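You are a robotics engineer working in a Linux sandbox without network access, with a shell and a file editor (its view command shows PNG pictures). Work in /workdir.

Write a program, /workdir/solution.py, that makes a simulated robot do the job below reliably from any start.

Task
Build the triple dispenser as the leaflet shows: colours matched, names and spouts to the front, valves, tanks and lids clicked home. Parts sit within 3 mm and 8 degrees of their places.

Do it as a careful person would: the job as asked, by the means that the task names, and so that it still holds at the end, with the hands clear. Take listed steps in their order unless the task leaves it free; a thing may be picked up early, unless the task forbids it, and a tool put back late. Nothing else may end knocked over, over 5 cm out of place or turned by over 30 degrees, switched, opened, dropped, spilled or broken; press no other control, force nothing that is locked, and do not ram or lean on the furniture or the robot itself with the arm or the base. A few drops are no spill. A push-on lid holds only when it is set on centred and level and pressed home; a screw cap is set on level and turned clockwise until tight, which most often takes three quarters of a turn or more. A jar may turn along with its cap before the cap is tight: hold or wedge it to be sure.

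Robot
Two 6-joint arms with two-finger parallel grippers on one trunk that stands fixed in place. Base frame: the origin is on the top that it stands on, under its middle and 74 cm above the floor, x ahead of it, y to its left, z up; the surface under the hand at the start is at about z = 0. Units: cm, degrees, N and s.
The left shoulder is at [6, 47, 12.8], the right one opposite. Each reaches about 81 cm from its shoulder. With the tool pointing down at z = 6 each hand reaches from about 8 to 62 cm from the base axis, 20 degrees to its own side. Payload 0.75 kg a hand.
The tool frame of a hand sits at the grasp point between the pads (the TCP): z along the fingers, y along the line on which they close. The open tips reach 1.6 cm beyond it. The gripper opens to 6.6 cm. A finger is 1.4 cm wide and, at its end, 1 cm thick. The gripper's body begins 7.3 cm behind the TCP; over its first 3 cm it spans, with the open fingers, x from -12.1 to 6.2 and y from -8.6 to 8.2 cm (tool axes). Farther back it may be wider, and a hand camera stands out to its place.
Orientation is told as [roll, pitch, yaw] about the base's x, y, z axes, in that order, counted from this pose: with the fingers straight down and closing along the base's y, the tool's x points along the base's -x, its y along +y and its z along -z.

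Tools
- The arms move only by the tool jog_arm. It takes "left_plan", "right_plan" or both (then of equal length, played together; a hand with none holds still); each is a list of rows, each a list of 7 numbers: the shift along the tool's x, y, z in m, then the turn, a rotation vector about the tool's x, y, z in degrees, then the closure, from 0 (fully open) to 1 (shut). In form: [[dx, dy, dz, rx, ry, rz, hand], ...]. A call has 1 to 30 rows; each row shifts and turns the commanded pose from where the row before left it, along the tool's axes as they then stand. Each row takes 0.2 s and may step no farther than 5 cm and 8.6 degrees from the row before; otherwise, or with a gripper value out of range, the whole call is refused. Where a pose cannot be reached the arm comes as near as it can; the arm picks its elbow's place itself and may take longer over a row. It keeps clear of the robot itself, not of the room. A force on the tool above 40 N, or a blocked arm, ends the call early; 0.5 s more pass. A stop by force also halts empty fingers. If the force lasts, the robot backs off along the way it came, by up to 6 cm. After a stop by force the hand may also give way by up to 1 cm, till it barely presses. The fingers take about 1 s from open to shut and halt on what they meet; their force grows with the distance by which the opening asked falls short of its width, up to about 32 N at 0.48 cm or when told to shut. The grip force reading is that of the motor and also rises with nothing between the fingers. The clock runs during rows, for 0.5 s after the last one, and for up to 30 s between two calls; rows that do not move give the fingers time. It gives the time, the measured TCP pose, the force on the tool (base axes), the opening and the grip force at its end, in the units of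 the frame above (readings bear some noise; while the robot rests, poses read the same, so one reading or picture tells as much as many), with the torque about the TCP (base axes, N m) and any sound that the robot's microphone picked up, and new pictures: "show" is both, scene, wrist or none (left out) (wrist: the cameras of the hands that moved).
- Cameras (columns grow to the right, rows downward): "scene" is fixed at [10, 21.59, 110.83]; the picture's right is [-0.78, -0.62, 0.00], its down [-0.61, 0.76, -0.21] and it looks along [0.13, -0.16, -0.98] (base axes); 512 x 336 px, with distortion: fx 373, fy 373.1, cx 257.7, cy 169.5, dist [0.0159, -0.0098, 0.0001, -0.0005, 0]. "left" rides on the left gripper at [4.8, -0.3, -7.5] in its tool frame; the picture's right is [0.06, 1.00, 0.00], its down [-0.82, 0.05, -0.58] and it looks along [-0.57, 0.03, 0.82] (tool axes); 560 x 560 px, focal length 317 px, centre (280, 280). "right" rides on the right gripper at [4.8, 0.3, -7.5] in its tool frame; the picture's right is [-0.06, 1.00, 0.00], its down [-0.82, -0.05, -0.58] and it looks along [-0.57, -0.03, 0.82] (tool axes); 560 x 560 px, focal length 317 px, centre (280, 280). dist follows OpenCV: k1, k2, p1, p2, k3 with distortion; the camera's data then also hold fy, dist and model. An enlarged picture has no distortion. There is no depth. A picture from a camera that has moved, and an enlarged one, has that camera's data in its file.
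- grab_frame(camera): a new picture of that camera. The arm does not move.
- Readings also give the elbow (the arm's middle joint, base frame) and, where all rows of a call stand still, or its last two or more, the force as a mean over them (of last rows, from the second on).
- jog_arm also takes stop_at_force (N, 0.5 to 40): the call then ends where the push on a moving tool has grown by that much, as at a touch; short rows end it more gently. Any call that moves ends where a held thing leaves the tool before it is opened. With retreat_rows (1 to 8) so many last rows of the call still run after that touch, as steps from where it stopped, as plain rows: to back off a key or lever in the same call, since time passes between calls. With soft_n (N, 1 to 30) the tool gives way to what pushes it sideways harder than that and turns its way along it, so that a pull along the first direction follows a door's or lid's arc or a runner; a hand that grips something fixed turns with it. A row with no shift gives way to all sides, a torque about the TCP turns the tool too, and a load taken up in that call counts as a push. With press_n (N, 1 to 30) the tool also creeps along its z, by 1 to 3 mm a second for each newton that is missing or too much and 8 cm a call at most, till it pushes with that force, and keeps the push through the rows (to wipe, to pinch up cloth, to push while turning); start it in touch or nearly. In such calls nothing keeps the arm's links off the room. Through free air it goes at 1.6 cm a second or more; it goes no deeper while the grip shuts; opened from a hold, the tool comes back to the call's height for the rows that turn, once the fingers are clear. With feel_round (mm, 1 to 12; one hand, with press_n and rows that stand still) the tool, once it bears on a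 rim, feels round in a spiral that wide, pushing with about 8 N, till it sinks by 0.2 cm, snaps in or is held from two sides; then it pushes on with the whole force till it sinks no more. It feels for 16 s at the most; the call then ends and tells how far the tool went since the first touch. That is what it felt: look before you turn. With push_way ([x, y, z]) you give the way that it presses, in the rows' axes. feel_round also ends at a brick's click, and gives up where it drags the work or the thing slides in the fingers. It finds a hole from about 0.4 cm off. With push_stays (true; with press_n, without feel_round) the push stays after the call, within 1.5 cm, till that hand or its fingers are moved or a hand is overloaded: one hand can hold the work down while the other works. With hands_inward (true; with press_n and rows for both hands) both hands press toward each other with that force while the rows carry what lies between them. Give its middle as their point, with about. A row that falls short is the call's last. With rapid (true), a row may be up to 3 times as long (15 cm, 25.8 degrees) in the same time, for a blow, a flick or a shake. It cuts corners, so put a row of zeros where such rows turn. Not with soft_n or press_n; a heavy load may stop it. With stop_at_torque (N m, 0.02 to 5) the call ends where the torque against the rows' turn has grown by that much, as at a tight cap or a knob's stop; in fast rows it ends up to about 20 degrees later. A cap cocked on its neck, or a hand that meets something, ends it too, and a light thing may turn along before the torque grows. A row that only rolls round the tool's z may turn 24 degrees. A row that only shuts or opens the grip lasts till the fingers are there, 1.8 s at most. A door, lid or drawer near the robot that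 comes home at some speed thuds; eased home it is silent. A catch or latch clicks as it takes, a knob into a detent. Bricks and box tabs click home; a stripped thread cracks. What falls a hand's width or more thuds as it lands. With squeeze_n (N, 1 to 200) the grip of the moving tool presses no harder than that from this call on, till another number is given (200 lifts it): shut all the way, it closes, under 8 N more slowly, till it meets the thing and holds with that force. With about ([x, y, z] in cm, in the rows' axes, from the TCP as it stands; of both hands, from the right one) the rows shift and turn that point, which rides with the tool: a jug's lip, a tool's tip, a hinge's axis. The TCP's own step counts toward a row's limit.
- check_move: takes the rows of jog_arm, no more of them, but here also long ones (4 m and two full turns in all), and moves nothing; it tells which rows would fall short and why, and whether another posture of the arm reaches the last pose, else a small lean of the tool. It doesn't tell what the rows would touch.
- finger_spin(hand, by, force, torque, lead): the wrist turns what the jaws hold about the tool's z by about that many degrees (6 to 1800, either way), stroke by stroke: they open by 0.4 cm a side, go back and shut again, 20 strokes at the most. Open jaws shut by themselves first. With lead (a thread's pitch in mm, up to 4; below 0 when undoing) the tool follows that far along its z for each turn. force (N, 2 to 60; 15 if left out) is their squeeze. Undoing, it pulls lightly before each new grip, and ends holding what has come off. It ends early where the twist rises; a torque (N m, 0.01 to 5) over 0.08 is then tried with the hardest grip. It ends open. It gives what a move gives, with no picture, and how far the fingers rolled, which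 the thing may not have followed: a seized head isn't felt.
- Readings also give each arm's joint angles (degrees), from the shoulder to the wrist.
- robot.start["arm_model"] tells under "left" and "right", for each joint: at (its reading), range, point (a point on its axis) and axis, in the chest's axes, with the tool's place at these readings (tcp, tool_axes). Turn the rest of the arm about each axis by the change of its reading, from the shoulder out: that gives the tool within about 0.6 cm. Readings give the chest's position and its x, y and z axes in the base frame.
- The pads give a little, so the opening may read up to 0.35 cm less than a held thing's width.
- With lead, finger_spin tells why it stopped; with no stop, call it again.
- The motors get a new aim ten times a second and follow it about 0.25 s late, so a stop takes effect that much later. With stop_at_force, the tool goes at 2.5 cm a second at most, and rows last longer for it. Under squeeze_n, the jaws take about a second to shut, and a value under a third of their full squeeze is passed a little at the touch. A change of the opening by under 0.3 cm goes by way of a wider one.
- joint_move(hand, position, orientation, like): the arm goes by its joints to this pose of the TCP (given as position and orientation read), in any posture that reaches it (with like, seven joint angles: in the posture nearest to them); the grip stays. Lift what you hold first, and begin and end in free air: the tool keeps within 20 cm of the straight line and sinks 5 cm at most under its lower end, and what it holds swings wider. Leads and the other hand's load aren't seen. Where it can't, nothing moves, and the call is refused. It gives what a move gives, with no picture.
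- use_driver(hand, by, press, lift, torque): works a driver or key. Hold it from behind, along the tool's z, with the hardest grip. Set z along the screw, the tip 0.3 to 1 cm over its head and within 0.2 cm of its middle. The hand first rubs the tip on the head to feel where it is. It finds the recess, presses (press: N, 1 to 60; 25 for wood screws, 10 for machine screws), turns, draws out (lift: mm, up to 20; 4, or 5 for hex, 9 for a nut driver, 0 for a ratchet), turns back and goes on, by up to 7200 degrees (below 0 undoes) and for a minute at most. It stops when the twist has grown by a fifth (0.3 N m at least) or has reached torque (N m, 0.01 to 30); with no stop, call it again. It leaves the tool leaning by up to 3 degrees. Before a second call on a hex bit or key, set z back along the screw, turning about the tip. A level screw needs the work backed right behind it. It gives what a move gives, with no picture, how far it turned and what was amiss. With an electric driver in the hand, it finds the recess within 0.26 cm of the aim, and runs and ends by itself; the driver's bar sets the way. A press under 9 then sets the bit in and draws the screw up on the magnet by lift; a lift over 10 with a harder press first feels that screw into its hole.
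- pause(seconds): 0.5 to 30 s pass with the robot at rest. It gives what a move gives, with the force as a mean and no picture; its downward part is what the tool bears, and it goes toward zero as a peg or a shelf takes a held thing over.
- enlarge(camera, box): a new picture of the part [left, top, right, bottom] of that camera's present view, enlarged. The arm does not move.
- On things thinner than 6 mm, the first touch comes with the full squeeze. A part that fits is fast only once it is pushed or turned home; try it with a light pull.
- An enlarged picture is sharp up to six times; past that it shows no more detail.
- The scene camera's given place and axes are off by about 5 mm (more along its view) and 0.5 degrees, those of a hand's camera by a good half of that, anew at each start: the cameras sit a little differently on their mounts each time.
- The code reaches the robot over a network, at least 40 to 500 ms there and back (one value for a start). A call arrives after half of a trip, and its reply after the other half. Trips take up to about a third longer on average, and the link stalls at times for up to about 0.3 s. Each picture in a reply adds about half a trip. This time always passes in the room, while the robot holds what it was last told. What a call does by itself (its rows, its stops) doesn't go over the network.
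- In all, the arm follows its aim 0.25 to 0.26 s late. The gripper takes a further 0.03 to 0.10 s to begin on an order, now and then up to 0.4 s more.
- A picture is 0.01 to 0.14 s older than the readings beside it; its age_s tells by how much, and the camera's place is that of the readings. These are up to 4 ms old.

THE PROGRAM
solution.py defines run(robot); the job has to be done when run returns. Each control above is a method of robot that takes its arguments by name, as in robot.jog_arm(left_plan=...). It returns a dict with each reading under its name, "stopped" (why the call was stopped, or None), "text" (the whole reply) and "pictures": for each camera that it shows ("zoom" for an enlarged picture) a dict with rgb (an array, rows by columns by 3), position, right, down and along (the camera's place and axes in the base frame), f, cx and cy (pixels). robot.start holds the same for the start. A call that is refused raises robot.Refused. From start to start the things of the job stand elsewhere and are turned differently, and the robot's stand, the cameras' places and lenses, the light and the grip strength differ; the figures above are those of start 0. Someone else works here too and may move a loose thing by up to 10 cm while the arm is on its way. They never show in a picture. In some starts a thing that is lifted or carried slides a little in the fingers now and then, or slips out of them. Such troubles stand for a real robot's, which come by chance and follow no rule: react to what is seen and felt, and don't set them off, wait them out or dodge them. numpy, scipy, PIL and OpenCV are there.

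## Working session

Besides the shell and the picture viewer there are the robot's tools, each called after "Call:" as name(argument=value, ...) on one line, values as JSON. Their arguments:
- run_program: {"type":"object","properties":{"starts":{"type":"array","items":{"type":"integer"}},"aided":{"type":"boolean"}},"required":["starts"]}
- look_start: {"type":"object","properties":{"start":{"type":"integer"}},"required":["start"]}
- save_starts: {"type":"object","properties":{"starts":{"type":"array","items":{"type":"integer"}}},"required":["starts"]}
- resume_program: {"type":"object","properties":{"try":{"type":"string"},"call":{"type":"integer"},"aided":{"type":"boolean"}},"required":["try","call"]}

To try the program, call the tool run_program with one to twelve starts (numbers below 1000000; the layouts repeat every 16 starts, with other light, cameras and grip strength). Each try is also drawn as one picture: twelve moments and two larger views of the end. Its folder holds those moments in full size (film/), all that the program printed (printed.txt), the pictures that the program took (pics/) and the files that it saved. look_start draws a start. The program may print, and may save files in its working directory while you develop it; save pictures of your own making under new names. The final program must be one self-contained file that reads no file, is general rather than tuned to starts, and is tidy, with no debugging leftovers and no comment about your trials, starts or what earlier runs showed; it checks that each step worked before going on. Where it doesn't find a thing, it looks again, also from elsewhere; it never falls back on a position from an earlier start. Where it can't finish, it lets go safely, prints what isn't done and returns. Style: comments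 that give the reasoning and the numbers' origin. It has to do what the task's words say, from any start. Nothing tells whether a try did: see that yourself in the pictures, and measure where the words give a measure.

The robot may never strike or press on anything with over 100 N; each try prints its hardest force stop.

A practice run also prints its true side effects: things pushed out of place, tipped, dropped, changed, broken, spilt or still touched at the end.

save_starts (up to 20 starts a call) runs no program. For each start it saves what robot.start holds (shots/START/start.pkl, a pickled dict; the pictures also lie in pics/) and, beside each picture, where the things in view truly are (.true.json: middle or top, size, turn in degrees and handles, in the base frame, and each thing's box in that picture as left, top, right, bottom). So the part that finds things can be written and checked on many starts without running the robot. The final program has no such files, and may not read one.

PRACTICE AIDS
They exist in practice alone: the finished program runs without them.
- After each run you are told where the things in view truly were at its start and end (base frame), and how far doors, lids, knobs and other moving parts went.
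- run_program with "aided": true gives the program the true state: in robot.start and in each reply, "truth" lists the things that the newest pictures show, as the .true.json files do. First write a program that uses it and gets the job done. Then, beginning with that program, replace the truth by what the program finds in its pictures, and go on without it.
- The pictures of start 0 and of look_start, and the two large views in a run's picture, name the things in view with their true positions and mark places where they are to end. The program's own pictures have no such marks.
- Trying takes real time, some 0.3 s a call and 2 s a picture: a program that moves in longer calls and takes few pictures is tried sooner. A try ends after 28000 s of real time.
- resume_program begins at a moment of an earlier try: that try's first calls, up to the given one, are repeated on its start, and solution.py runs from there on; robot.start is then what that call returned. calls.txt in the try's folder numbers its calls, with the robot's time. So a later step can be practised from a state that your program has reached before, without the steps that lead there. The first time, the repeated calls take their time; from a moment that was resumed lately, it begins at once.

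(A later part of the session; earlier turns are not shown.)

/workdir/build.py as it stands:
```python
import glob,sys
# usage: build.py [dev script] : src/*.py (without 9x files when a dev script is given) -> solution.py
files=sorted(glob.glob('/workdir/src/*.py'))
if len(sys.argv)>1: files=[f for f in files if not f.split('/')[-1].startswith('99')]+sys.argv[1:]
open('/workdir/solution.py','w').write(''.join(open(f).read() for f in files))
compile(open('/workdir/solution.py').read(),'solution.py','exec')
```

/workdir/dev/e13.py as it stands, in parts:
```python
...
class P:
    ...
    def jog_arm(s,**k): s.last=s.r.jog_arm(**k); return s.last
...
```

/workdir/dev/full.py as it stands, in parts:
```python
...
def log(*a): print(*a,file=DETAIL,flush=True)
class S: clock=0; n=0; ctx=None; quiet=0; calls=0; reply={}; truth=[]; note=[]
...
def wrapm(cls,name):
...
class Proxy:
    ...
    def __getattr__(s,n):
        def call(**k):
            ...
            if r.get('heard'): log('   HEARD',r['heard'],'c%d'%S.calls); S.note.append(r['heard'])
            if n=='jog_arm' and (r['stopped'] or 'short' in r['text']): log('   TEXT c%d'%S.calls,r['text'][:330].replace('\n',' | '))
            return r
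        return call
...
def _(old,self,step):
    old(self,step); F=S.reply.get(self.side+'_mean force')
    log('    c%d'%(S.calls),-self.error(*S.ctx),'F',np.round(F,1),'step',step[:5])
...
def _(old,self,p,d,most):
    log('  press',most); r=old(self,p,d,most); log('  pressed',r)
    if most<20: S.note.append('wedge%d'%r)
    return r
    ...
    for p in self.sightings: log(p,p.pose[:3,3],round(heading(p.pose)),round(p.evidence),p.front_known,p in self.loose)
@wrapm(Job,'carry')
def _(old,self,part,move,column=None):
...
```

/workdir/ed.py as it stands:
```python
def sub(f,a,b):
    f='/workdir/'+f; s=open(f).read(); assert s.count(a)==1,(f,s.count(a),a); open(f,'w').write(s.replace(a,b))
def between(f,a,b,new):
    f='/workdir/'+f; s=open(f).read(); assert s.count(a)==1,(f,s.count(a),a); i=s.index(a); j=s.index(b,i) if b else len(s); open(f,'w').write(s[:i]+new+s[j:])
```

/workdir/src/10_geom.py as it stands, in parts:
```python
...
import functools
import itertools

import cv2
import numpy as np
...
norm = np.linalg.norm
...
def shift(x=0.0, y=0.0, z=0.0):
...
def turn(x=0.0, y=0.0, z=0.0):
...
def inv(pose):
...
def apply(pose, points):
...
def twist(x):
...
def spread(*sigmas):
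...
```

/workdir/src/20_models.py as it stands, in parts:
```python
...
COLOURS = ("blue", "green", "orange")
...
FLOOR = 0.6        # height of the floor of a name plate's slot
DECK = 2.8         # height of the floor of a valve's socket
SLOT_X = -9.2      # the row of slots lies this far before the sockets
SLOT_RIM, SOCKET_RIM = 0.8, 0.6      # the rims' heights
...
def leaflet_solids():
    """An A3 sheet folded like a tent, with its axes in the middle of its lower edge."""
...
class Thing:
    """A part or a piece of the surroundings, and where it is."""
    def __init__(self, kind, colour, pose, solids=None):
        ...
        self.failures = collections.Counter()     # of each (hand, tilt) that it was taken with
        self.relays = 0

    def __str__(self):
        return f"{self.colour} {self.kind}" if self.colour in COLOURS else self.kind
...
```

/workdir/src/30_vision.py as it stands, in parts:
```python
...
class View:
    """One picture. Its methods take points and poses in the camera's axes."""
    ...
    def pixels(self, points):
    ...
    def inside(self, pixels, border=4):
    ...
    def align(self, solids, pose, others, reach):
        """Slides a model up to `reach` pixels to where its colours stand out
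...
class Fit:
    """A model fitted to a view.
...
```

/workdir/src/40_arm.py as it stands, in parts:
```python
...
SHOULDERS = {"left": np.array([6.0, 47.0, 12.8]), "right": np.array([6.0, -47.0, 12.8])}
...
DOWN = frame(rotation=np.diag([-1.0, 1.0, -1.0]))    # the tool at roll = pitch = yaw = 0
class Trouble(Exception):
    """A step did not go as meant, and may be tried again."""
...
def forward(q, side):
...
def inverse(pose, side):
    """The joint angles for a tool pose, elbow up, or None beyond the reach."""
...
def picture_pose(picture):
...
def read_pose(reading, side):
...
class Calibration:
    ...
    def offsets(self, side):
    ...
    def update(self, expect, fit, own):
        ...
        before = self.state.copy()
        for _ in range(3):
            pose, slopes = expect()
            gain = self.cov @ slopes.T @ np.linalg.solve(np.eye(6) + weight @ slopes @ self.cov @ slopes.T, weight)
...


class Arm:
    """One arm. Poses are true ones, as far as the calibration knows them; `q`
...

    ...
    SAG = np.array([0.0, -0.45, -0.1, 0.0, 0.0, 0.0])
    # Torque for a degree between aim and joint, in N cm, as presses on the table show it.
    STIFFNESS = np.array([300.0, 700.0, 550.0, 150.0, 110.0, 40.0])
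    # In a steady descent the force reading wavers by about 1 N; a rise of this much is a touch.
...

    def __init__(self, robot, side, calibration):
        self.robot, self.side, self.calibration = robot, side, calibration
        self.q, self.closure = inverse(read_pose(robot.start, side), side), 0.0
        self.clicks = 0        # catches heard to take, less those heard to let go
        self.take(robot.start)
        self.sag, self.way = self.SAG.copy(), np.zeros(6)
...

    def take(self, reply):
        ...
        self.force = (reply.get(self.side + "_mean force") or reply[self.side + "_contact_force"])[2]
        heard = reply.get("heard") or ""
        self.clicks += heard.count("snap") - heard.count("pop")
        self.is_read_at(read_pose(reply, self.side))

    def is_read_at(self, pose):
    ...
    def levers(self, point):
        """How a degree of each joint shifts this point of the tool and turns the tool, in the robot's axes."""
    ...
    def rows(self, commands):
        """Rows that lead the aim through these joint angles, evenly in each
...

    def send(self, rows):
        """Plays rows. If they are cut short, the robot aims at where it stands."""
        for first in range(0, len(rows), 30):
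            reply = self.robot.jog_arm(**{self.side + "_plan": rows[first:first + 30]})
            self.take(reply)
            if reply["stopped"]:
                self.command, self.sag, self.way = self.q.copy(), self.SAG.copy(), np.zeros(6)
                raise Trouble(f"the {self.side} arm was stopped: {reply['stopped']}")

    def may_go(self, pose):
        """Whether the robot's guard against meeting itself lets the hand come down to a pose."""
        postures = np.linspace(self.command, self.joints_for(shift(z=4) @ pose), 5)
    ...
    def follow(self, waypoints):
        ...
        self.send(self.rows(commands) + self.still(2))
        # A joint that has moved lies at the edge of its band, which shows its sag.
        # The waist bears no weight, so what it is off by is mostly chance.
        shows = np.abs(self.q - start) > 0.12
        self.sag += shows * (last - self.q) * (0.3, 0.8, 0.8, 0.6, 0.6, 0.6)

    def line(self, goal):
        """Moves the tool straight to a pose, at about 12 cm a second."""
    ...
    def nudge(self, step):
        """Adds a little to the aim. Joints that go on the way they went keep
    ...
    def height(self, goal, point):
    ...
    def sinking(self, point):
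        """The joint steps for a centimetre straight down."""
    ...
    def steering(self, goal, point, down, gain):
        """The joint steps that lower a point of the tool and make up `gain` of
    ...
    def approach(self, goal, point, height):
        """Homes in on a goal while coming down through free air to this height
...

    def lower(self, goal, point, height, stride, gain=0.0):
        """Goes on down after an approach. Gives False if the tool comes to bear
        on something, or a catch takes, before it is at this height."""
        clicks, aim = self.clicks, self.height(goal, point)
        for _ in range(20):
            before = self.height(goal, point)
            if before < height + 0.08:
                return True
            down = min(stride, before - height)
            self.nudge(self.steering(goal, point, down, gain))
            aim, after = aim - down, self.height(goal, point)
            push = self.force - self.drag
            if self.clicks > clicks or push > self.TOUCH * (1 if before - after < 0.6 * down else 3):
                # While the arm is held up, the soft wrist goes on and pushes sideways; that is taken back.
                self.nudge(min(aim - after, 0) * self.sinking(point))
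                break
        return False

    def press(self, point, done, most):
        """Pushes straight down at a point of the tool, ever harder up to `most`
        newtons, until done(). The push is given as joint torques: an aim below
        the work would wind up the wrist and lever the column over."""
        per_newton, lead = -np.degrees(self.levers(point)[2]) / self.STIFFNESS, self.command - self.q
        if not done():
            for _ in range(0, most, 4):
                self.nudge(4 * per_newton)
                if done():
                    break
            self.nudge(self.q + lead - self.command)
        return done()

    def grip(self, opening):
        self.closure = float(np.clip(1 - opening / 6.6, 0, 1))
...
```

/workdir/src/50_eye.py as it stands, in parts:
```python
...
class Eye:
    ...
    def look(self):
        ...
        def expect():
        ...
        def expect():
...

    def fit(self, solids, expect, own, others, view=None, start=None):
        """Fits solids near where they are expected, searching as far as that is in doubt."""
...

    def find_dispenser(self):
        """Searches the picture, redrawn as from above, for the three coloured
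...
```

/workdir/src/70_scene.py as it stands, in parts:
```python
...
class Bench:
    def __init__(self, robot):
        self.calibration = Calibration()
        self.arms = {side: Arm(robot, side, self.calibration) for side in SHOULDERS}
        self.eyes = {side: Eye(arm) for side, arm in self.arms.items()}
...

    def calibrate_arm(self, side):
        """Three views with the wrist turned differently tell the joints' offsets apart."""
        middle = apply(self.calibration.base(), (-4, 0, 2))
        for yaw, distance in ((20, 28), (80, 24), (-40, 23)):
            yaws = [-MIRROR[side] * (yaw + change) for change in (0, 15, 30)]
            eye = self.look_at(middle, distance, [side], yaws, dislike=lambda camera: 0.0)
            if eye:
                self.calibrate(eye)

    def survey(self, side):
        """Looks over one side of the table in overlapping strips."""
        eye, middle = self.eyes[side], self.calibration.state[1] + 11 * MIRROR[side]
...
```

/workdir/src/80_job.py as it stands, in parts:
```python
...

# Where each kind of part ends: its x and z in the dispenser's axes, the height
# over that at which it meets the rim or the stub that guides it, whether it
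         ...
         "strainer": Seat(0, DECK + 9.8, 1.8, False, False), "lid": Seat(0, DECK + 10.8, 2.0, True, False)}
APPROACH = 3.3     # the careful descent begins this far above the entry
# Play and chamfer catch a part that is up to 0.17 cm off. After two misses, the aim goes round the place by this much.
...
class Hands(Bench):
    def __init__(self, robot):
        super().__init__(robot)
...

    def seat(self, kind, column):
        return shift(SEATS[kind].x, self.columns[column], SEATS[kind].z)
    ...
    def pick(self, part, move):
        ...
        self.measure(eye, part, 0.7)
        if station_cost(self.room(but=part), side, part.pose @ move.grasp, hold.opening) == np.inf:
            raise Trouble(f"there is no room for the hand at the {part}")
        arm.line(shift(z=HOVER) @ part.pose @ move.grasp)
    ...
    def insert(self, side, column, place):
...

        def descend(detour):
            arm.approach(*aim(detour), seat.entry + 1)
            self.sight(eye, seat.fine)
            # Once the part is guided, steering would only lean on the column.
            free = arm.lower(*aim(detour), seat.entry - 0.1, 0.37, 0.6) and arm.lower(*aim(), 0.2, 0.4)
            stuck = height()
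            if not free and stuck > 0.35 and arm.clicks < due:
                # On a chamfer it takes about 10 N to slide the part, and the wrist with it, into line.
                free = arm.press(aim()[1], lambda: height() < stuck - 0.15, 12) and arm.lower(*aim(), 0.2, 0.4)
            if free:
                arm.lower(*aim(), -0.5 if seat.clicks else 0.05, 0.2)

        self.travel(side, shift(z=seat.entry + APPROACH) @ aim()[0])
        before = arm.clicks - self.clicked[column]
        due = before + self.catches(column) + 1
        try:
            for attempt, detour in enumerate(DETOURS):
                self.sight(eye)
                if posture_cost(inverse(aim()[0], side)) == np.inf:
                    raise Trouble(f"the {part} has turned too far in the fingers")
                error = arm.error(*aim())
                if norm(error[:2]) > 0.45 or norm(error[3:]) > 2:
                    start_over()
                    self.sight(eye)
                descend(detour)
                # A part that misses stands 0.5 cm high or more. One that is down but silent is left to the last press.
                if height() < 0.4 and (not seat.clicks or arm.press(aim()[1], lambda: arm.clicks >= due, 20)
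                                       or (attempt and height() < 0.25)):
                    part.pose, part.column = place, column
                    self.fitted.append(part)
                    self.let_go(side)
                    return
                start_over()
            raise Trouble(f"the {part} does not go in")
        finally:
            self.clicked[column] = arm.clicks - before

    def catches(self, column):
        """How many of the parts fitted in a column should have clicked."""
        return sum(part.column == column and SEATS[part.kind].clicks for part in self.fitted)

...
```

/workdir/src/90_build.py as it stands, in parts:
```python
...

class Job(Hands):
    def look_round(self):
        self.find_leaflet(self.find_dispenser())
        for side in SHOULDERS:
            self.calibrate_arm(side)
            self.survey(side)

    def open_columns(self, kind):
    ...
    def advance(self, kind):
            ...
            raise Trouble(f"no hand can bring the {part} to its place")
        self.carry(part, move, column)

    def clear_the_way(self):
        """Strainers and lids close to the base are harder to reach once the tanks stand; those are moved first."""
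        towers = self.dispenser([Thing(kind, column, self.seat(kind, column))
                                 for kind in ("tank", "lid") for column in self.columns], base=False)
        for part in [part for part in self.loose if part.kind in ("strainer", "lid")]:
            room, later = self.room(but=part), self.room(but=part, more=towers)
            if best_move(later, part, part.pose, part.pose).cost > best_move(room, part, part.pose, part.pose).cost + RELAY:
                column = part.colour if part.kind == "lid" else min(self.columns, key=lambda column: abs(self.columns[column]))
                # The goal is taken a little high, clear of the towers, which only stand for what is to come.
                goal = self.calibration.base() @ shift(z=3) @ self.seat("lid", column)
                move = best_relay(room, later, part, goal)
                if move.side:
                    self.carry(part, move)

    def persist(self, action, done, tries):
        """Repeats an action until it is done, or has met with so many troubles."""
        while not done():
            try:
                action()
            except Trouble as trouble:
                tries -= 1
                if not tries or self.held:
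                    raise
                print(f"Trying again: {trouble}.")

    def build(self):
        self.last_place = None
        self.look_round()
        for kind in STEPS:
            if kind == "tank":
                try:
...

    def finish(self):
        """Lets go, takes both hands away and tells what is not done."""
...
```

```bash
cd /workdir; cp -r src src_v1; python3 - <<'E'
from ed import *
sub('src/10_geom.py',"import itertools\n","import itertools\nimport re\n")
f='src/40_arm.py'
sub(f,'''    # Torque for a degree between aim and joint, in N cm, as presses on the table show it.
    STIFFNESS = np.array([300.0, 700.0, 550.0, 150.0, 110.0, 40.0])''','''    # Torque for a degree between aim and joint, in N cm.
    STIFFNESS = np.array([300.0, 560.0, 470.0, 150.0, 130.0, 40.0])''')
sub(f,'''    def __init__(self, robot, side, calibration):
        self.robot, self.side, self.calibration = robot, side, calibration
        self.q, self.closure = inverse(read_pose(robot.start, side), side), 0.0
        self.clicks = 0        # catches heard to take, less those heard to let go
''','''    def __init__(self, robot, side, calibration, sounds):
        self.robot, self.side, self.calibration, self.sounds = robot, side, calibration, sounds
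        self.q, self.closure = inverse(read_pose(robot.start, side), side), 0.0
''')
sub(f,'''        heard = reply.get("heard") or ""
        self.clicks += heard.count("snap") - heard.count("pop")
''','''        self.sounds += re.findall("snap|pop", reply.get("heard") or "")
''')
between(f,'''    def send(self, rows):''','''    def may_go''','''    def send(self, rows):
        """Plays rows. If they are cut short, the robot aims at where it stands."""
        for first in range(0, len(rows), 30):
            reply = self.robot.jog_arm(**{self.side + "_plan": rows[first:first + 30]})
            self.take(reply)
            short = re.search("out of reach.*", reply["text"])
            if reply["stopped"] or short:
                self.command, self.sag, self.way = self.q.copy(), self.SAG.copy(), np.zeros(6)
                raise Trouble(f"the {self.side} arm ended early: {reply['stopped'] or short.group()}")

''')
sub(f,'''        # A joint that has moved lies at the edge of its band, which shows its sag.
        # The waist bears no weight, so what it is off by is mostly chance.
        shows = np.abs(self.q - start) > 0.12
        self.sag += shows * (last - self.q) * (0.3, 0.8, 0.8, 0.6, 0.6, 0.6)
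''','''        if np.abs(last - self.q).max() > 3:
            # That is more than friction or weight can do: the aim is not where it was thought to be.
            self.command = self.command + self.q - last
        else:
            # A joint that has moved lies at the edge of its band, which shows its sag.
            # The waist bears no weight, so what it is off by is mostly chance.
            self.sag += (np.abs(self.q - start) > 0.12) * (last - self.q) * (0.3, 0.8, 0.8, 0.6, 0.6, 0.6)
''')
between(f,'''    def lower(self''','''    def grip(''','''    def lower(self, goal, point, height, stride, gain=0.0):
        """Goes on down after an approach. Gives False if the tool comes to bear
        on something, or a catch takes, before it is at this height."""
        snaps = self.sounds.count("snap")
        for _ in range(20):
            before = self.height(goal, point)
            if before < height + 0.08:
                return True
            down = min(stride, before - height)
            self.nudge(self.steering(goal, point, down, gain))
            missed = down - before + self.height(goal, point)
            if self.sounds.count("snap") > snaps:
                break
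            if self.force - self.drag > self.TOUCH * (1 if missed > 0.4 * down else 3):
                # While the arm is held up, the soft wrist goes on and pushes sideways; that is taken back.
                self.nudge(-max(missed, 0) * self.sinking(point))
                break
        return False

    def press(self, point, done, most):
        """Pushes straight down at a point of the tool until done(), with up to
        `most` newtons. An aim deep in the work would wind up the wrist and lever
        the column over, so a step is mostly the joints' torques for 1.8 N, and
        only for the rest the little way that a catch gives."""
        step = 0.05 * self.sinking(point) - 1.8 * np.degrees(self.levers(point)[2]) / self.STIFFNESS
        for _ in range(most):
            if done() or self.force > self.drag + most:
                break
            self.nudge(step)
        return done()

''')
f='src/50_eye.py'
between(f,'''    def fit(self, solids''','''    def find_dispenser''','''    def fit(self, solids, expect, own, others, view=None):
        """Fits solids near where they are expected, searching as far as that is in doubt."""
        view = view or self.view
        pose, slopes = expect()
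        cov = 2 * slopes @ self.calibration.cov @ slopes.T + own
        corners = np.concatenate([solid.corners for solid in solids if solid.colour])
        seen = apply(pose, corners)
        corners = corners[view.inside(view.pixels(seen), -40) & (seen[:, 2] > 1)]
        changes = np.linalg.cholesky(cov).T
        moved = np.array([(view.pixels(apply(pose @ twist(change), corners)) - view.pixels(apply(pose, corners))).ravel()
                          for change in changes])
        reach = int(np.clip(2.5 * norm(moved) / max(len(corners), 1) ** 0.5, 5, 60))

        def fit_from(start):
            return Fit(view, solids, start, cov, others, reaches=(min(reach, 14), min(reach, 8), 5, 3, 3))

        fit = fit_from(view.align(solids, pose, others, reach)[0] if reach > 9 else pose)
        if fit.support < 0.7 and reach > 40 and fit.seen > 100:
            # So far off, a large thing is not only shifted but warped. It is sought
            # again from a grid of starts along the two ways that are most in doubt.
            ways = np.linalg.svd(moved, full_matrices=False)[0].T[:2] @ changes
            starts = [view.align(solids, pose @ twist(steps @ ways), others, 24)
                      for steps in itertools.product(np.arange(-1.8, 1.9, 0.6), repeat=2)]
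            starts.sort(key=lambda start: -start[1])
            fit = max([fit] + [fit_from(start) for start, _ in starts[:4]], key=lambda fit: fit.hits)
        return fit

''')
f='src/70_scene.py'
sub(f,'''        self.arms = {side: Arm(robot, side, self.calibration) for side in SHOULDERS}''','''        self.sounds = []        # each "snap" of a catch that takes and "pop" of one that lets go
        self.arms = {side: Arm(robot, side, self.calibration, self.sounds) for side in SHOULDERS}''')
between(f,'''    def calibrate_arm''','''    def survey''','''    def calibrate_arm(self, side):
        """Three views with the wrist turned differently tell the joints' offsets apart."""
        middle, good = apply(self.calibration.base(), (-4, 0, 2)), 0
        for yaw, distance in ((20, 28), (80, 24), (-40, 23), (50, 30), (-10, 26), (110, 28)):
            yaws = [-MIRROR[side] * (yaw + change) for change in (0, 15, 30)]
            eye = good < 3 and self.look_at(middle, distance, [side], yaws)
            good += bool(eye and self.calibrate(eye))
        if not good:
            raise Trouble(f"the {side} camera does not make out the base")

''')
f='src/80_job.py'
between(f,'''# Where each kind of part ends''','''APPROACH =''','''# Where each kind of part ends: its x and z in the dispenser's axes, the heights
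# over that at which it meets the rim or the stub that guides it and at which it
# is let go, whether it clicks home, and whether it needs an enlarged picture.
# The parts high on a column are let go early: 2 N sideways up there would
# already lever the valve out of its catch.
Seat = collections.namedtuple("Seat", "x z entry release clicks fine")
SEATS = {"plate": Seat(SLOT_X, FLOOR, SLOT_RIM, 0.08, False, True),
         "valve": Seat(0, DECK, SOCKET_RIM, 0.15, True, True),
         "seal": Seat(0, DECK + 3.6, 1.6, 0.12, False, True),
         "tank": Seat(0, DECK + 3.6, 0.75, 0.25, True, False),
         "strainer": Seat(0, DECK + 9.8, 1.8, 0.55, False, False),
         "lid": Seat(0, DECK + 10.8, 2.0, 0.5, True, False)}
''')
between(f,'''    def __init__(self, robot):''','''    def seat(''','')
sub(f,'''        if station_cost(self.room(but=part), side, part.pose @ move.grasp, hold.opening) == np.inf:
''','''        goal = part.pose @ move.grasp
        if station_cost(self.room(but=part), side, goal, hold.opening) + self.guard(side, goal) == np.inf:
''')
between(f,'''        def descend(detour):''',None,'''        def descend(detour):
            """Gives whether the part has gone in. One that misses stands at its entry."""
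            arm.approach(*aim(detour), seat.entry + 1)
            self.sight(eye, seat.fine)
            # Once the part is guided, steering would only lean on the column.
            free = arm.lower(*aim(detour), seat.entry - 0.1, 0.37, 0.6) and arm.lower(*aim(), seat.release, 0.4)
            stuck = height()
            # On a chamfer it takes about 10 N to slide the part, and the wrist with it, into line.
            if not free and stuck > seat.release + 0.2 and arm.press(aim()[1], lambda: height() < stuck - 0.15, 12):
                arm.lower(*aim(), seat.release, 0.4)
            return height() < max(seat.release + 0.2, seat.entry - 0.8)

        self.travel(side, shift(z=seat.entry + APPROACH) @ aim()[0])
        for detour in DETOURS:
            self.sight(eye)
            if posture_cost(inverse(aim()[0], side)) == np.inf:
                raise Trouble(f"the {part} has turned too far in the fingers")
            error = arm.error(*aim())
            if norm(error[:2]) > 0.45 or norm(error[3:]) > 2:
                start_over()
                self.sight(eye)
            owed = self.clicks_owed() + seat.clicks
            if descend(detour):
                part.pose, part.column, foot = place, column, part.pose[:3, 3]
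                self.fitted.append(part)
                if part.kind == "valve":
                    arm.press(foot, lambda: self.clicks_owed() < owed, 14)
                part.clicked = self.clicks_owed() < owed
                return self.let_go(side)
            start_over()
        raise Trouble(f"the {part} does not go in")

    def clicks_owed(self):
        """How many of the catches that ought to hold by now have not been heard to."""
        return sum(SEATS[part.kind].clicks for part in self.fitted) - self.sounds.count("snap") + self.sounds.count("pop")

    def reach_over(self, part, options, opening, height):
        """Brings a hand this high over a fitted part and looks. `options` lists, for each
        tilt, poses of the tool in the part's axes; gives the arm, the tilt and the pose chosen."""
        pose, room, best = self.calibration.base() @ part.pose, self.room(), (np.inf, None, None, None)
        for tilt, side in itertools.product(options, SHOULDERS):
            extra = abs(tilt) / 12 + 3 * (side in self.parked)
            cost, option = best_station(room, side, shift(z=0.6) @ pose, options[tilt], opening, best[0] - extra)
            if cost + extra < best[0]:
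                best = cost + extra, side, tilt, option
        _, side, tilt, option = best
        if not side:
            raise Trouble(f"no hand reaches the {part}")
        self.arms[side].closure = 1 - opening / 6.6
        self.travel(side, shift(z=height) @ pose @ option)
        self.eyes[side].look()
        self.calibrate(self.eyes[side], 40)
        return self.arms[side], tilt, option

    def press_top(self, part, done):
        """Presses with the finger tips on a tank's rim or the middle of a lid. Unlike
        a grip, they do not hold the part off the middle as its catch draws it home."""
        top, opening = part.corners[:, 2].max(), {"tank": 3.8, "lid": 0.0}[part.kind]

        def edge(tilt):
            return np.array([-0.7 * np.sign(tilt), 0, TIP])

        options = {tilt: [shift(z=top) @ turn(z=yaw) @ turn(y=tilt) @ DOWN @ shift(*-edge(tilt)) for yaw in range(0, 360, 20)]
                   for tilt in TILTS}
        arm, tilt, option = self.reach_over(part, options, opening, APPROACH + 0.3)
        goal = self.calibration.base() @ part.pose @ option
        arm.approach(goal, edge(tilt), 1.3)
        arm.lower(goal, edge(tilt), 0.28, 0.37, 0.3)
        arm.press(edge(tilt), done, 9)
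        arm.line(forward(lifted(arm.pose(), HOVER, arm.side), arm.side))

    def press_below(self, part, done):
        """Takes hold of a valve or a tank in the column and pushes it down; a catch takes
        only if its own part is pushed. The hand leans in from the front, clear of the lid,
        and holds a valve 1.3 cm before its middle, clear of the tank."""
        point, ahead = pinch(part.kind)[:3, 3], -1.3 if part.kind == "valve" else 0.0
        options = {tilt: [shift(ahead, 0, 2.2) @ turn(y=tilt) @ DOWN @ shift(*-point)] for tilt in (-32, -40, -48, -56)}
        top = max(other.pose[2, 3] + other.corners[:, 2].max() for other in self.fitted if other.column == part.column)
        clear = max(top - part.pose[2, 3] + 0.5, APPROACH)
        arm, _, option = self.reach_over(part, options, 6.6, clear)

        def goal():
            return self.calibration.base() @ part.pose @ option

        arm.line(shift(z=APPROACH) @ goal())
        self.eyes[arm.side].look()
        self.calibrate(self.eyes[arm.side], 40)
        arm.approach(goal(), point, 0.9)
        arm.lower(goal(), point, 0.1, 0.4, 0.6)
        arm.grip(0)
        if abs(arm.opening - HOLDS[part.kind].width) < 0.5:
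            arm.press(point, done, 12)
        arm.grip(6.6)
        arm.line(shift(z=clear) @ goal())
''')
f='src/90_build.py'
sub(f,'''class Job(Hands):
''','''class Job(Hands):
    def __init__(self, robot):
        super().__init__(robot)
        self.last_place = None      # where the part last handled came from, or fell
        self.excused = 0            # clicks that have been sought in vain

''')
sub(f,'''        self.last_place = None
        self.look_round()''','''        self.look_round()''')
sub(f,'''        self.carry(part, move, column)

''','''        self.carry(part, move, column)
        self.secure(column)

    def secure(self, column):
        """Presses parts home until no click is owed. A sound does not tell which catch made
        it, so the likeliest go first: a part not yet heard, then this column from its foot up."""
        pressed = set()
        for _ in range(14):
            suspects = [part for part in self.fitted if SEATS[part.kind].clicks and part not in pressed]
            if self.clicks_owed() <= self.excused or not suspects:
                break
            part = min(suspects, key=lambda part: (part.column != column, part.clicked, STEPS.index(part.kind)))
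            stack, start = [other for other in self.fitted if other.column == part.column], len(self.sounds)

            def done():
                return self.clicks_owed() <= self.excused or self.sounds[start:][-2:] == ["snap", "pop"]

            try:
                (self.press_top if part is stack[-1] and part.kind != "valve" else self.press_below)(part, done)
            except Trouble as trouble:
                print(f"Going on: {trouble}.")
                for side in set(SHOULDERS) - self.parked:
                    self.recover(side)
            heard = self.sounds[start:]
            part.clicked |= "snap" in heard
            if "pop" in heard:
                pressed -= set(stack[:stack.index(part)])
            if heard[-1:] != ["pop"]:
                pressed.add(part)
        self.excused = self.clicks_owed()

''')
between(f,'''        for _ in range(3):
            for lid''','''    def finish''','''        self.excused = 0
        self.secure(None)

''')
sub('src/20_models.py','''        self.relays = 0
''','''        self.relays = 0
        self.column, self.clicked = None, False   # where it is fitted, and whether it was heard to click
''')
E
cat > t.py <<'E'
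import pickle,json,sys,time
exec(''.join(open(f).read() for f in sorted(__import__('glob').glob('src/*.py'))))
np.set_printoptions(precision=2,suppress=True,linewidth=160)
def pic(f):
    p=json.load(open(f+'.json')); p['rgb']=cv2.imread(f+'.png')[:,:,::-1].copy(); return p
for s,base,n in ((0,(36.97,10.72,-.07,1.47),(29,31)),(9,(31.93,15.45,-.06,.37),(31,33))):
    class R: start=pickle.load(open(f'shots/{s}/start.pkl','rb'))
    for k in n:
        j=Job(R); j.calibration.state[:4]=base; j.calibration.cov[:4,:4]=spread(.3,.3,.05,.8); j.columns=dict(zip(COLOURS,(8.5,0,-8.5)))
        import glob
        fs=[f for f in sorted(glob.glob(f'runs/020_start{s}/pics/*right.png')) if abs(int(f.split('/')[-1][:3])-k)<=1]
        p=pic(fs[0][:-4]); e=j.eyes['right']; e.arm.is_read_at(picture_pose(p)@inv(e.arm.nominal_mount)); e.view=View(p,e.white)
        t=time.time(); print(s,fs[0][-13:],j.calibrate(e),j.calibration.offsets('right'),'%.1fs'%(time.time()-t))
E
python3 t.py
```

```text
Traceback (most recent call last):
  File "/workdir/t.py", line 12, in <module>
    p=pic(fs[0][:-4]); e=j.eyes['right']; e.arm.is_read_at(picture_pose(p)@inv(e.arm.nominal_mount)); e.view=View(p,e.white)
          ~~^^^
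IndexError: list index out of range
```

```bash
cd /workdir; ls runs/020_start0/pics/*right.png | head -5; ls runs/020_start9/pics/*right.png | head -5; sed -i 's/fs=\[f for.*/fs=[sorted(glob.glob(f"runs\/020_start{s}\/pics\/*right.png"))[1+n.index(k)]]/' t.py; python3 t.py
```

```text
runs/020_start0/pics/000_right.png
runs/020_start0/pics/038_right.png
runs/020_start0/pics/041_right.png
runs/020_start0/pics/044_right.png
runs/020_start0/pics/047_right.png
runs/020_start9/pics/000_right.png
runs/020_start9/pics/041_right.png
runs/020_start9/pics/043_right.png
runs/020_start9/pics/046_right.png
runs/020_start9/pics/050_right.png
0 038_right.png True [-0.4   0.81 -0.47 -0.62  0.29 -4.25] 4.6s
0 041_right.png True [-0.03  0.98 -0.87 -1.37  0.9  -3.18] 4.2s
9 041_right.png True [ 0.25  0.27 -0.67 -1.27 -0.96 -1.62] 4.6s
9 043_right.png True [ 0.48  0.5  -0.77 -1.71 -0.75 -1.19] 4.6s
```

```bash
cd /workdir; python3 - <<'E'
from ed import *
f='dev/full.py'
sub(f,'''            if n=='jog_arm' and (r['stopped'] or 'short' in r['text']): log('   TEXT c%d'%S.calls,r['text'][:330].replace('\\n',' | '))''','''            if n=='jog_arm' and (r['stopped'] or 'out of reach' in r['text']): log('   TEXT c%d'%S.calls,r['stopped'],re.findall('out of reach.*',r['text']))''')
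sub(f,'''F=S.reply.get(self.side+'_mean force')''','''F=S.reply.get(self.side+'_mean force') or [0]''')
sub(f,'''    if most<20: S.note.append('wedge%d'%r)''','''    if 'stuck' in d.__code__.co_freevars: S.note.append('wedge%d'%r)''')
between(f,'''@wrapm(Job,'carry')''',None,'''@wrapm(Hands,'press_top')
def _(old,self,part,d): log(' = press_top',part,'c%d'%S.calls); S.note.append('TOP'+part.kind[0]); old(self,part,d)
@wrapm(Hands,'press_below')
def _(old,self,part,d): log(' = press_below',part,'c%d'%S.calls); S.note.append('PINCH'+part.kind[0]); old(self,part,d)
@wrapm(Hands,'reach_over')
def _(old,self,*a): r=old(self,*a); log('  over',r[0].side,r[1],r[0].q); return r
@wrapm(Job,'secure')
def _(old,self,column):
    S.note=[]; old(self,column)
    if S.note: S.lines[-1]+=' | '+' '.join(S.note)+(' OWED' if self.excused else ''); log('SECURED',S.lines[-1])
S.lines=[]
@wrapm(Job,'carry')
def _(old,self,part,move,column=None):
    S.note=[]; t0=S.clock; log('\\n==',part,part.pose[:2,3],move.side,'tilt',move.tilt,'cost %.1f'%move.cost,'->',column or move.goal[:2,3],'t%.0f c%d'%(S.clock,S.calls),inverse(move.goal@move.grasp,move.side))
    try: old(self,part,move,column)
    except Trouble as e: log('TROUBLE',e,S.note); S.lines.append('%s %s%d TROUBLE c%d %s'%(part,move.side[0],move.tilt,S.calls,' '.join(S.note))); raise
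    n=S.note.count('try')
    line='%s %s%d%s %s'%((part.colour[0]+'.' if part.kind not in PLAIN else '')+part.kind[:3],move.side[0],move.tilt,' x%d'%n if n>1 else '' if column else ' relay',' '.join(n for n in S.note if n!='try'))
    S.lines.append(line.strip()); log('DONE',line)
def run(robot):
    job=Job(Proxy(robot))
    try:
        try: job.build()
        except (Trouble, robot.Refused) as trouble: print(f"Giving up: {trouble}.")
        job.finish()
    except Exception as e:
        log(traceback.format_exc()); print('CRASH',repr(e)[:200])
    print('; '.join(S.lines)); print('owed',job.clicks_owed(),'cpu %.0f'%time.process_time())
''')
E
cat > t.py <<'E'
import pickle,json,sys,time
exec(''.join(open(f).read() for f in sorted(__import__('glob').glob('src/*.py'))))
np.set_printoptions(precision=1,suppress=True,linewidth=160)
class R: start=pickle.load(open(f'shots/0/start.pkl','rb'))
j=Job(R); j.columns=dict(zip(COLOURS,(8.5,0,-8.5)))
j.fitted=[Thing(k,PLAIN.get(k,c),j.seat(k,c)) for k in STEPS for c in COLOURS]
for x in (31.5,36.5):
  for y in (0,5,10,15):
    j.calibration.state[:4]=x,y,0,0; j.surroundings[1:]=[Thing('leaflet',None,shift(x+16,y),leaflet_solids())]
    room=Room(j.things(),lambda s,p:0); out=[]
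    for kind in ('valve','tank'):
      for c in COLOURS:
        point, ahead = pinch(kind)[:3, 3], -1.3 if kind == "valve" else 0.0
        best=min((best_station(room,s,j.calibration.base()@j.seat(kind,c),[shift(ahead, 0, 2.2) @ turn(y=t) @ DOWN @ shift(*-point)],6.6,np.inf)[0]+abs(t)/12,s[0],t) for t in (-32,-40,-48,-56) for s in SHOULDERS)
        out.append('%.1f%s%d'%best)
    print(x,y,out)
E
python3 t.py; python3 build.py dev/full.py
```

```text
31.5 0 ['5.6l-40', '5.6l-40', '5.6r-40', '6.9l-56', '6.9l-56', '6.9r-56']
31.5 5 ['5.6l-40', '5.6l-40', '5.6r-40', '6.9l-56', '6.9l-56', '6.9r-56']
31.5 10 ['5.6l-40', '5.6l-40', '5.6l-40', '6.9l-56', '6.9l-56', '6.9l-56']
31.5 15 ['5.6l-40', '5.6l-40', '5.6l-40', '6.9l-56', '6.9l-56', '6.9l-56']
36.5 0 ['5.6l-40', '5.6l-40', '5.6r-40', '6.9l-56', '6.9l-56', '6.9r-56']
36.5 5 ['5.6l-40', '5.6l-40', '5.6r-40', '6.9l-56', '6.9l-56', '6.9r-56']
36.5 10 ['5.6l-40', '5.6l-40', '5.6l-40', '6.9l-56', '6.9l-56', '6.9l-56']
36.5 15 ['5.6l-56', '5.6l-40', '5.6l-40', '6.9l-56', '6.9l-56', '6.9l-56']
```

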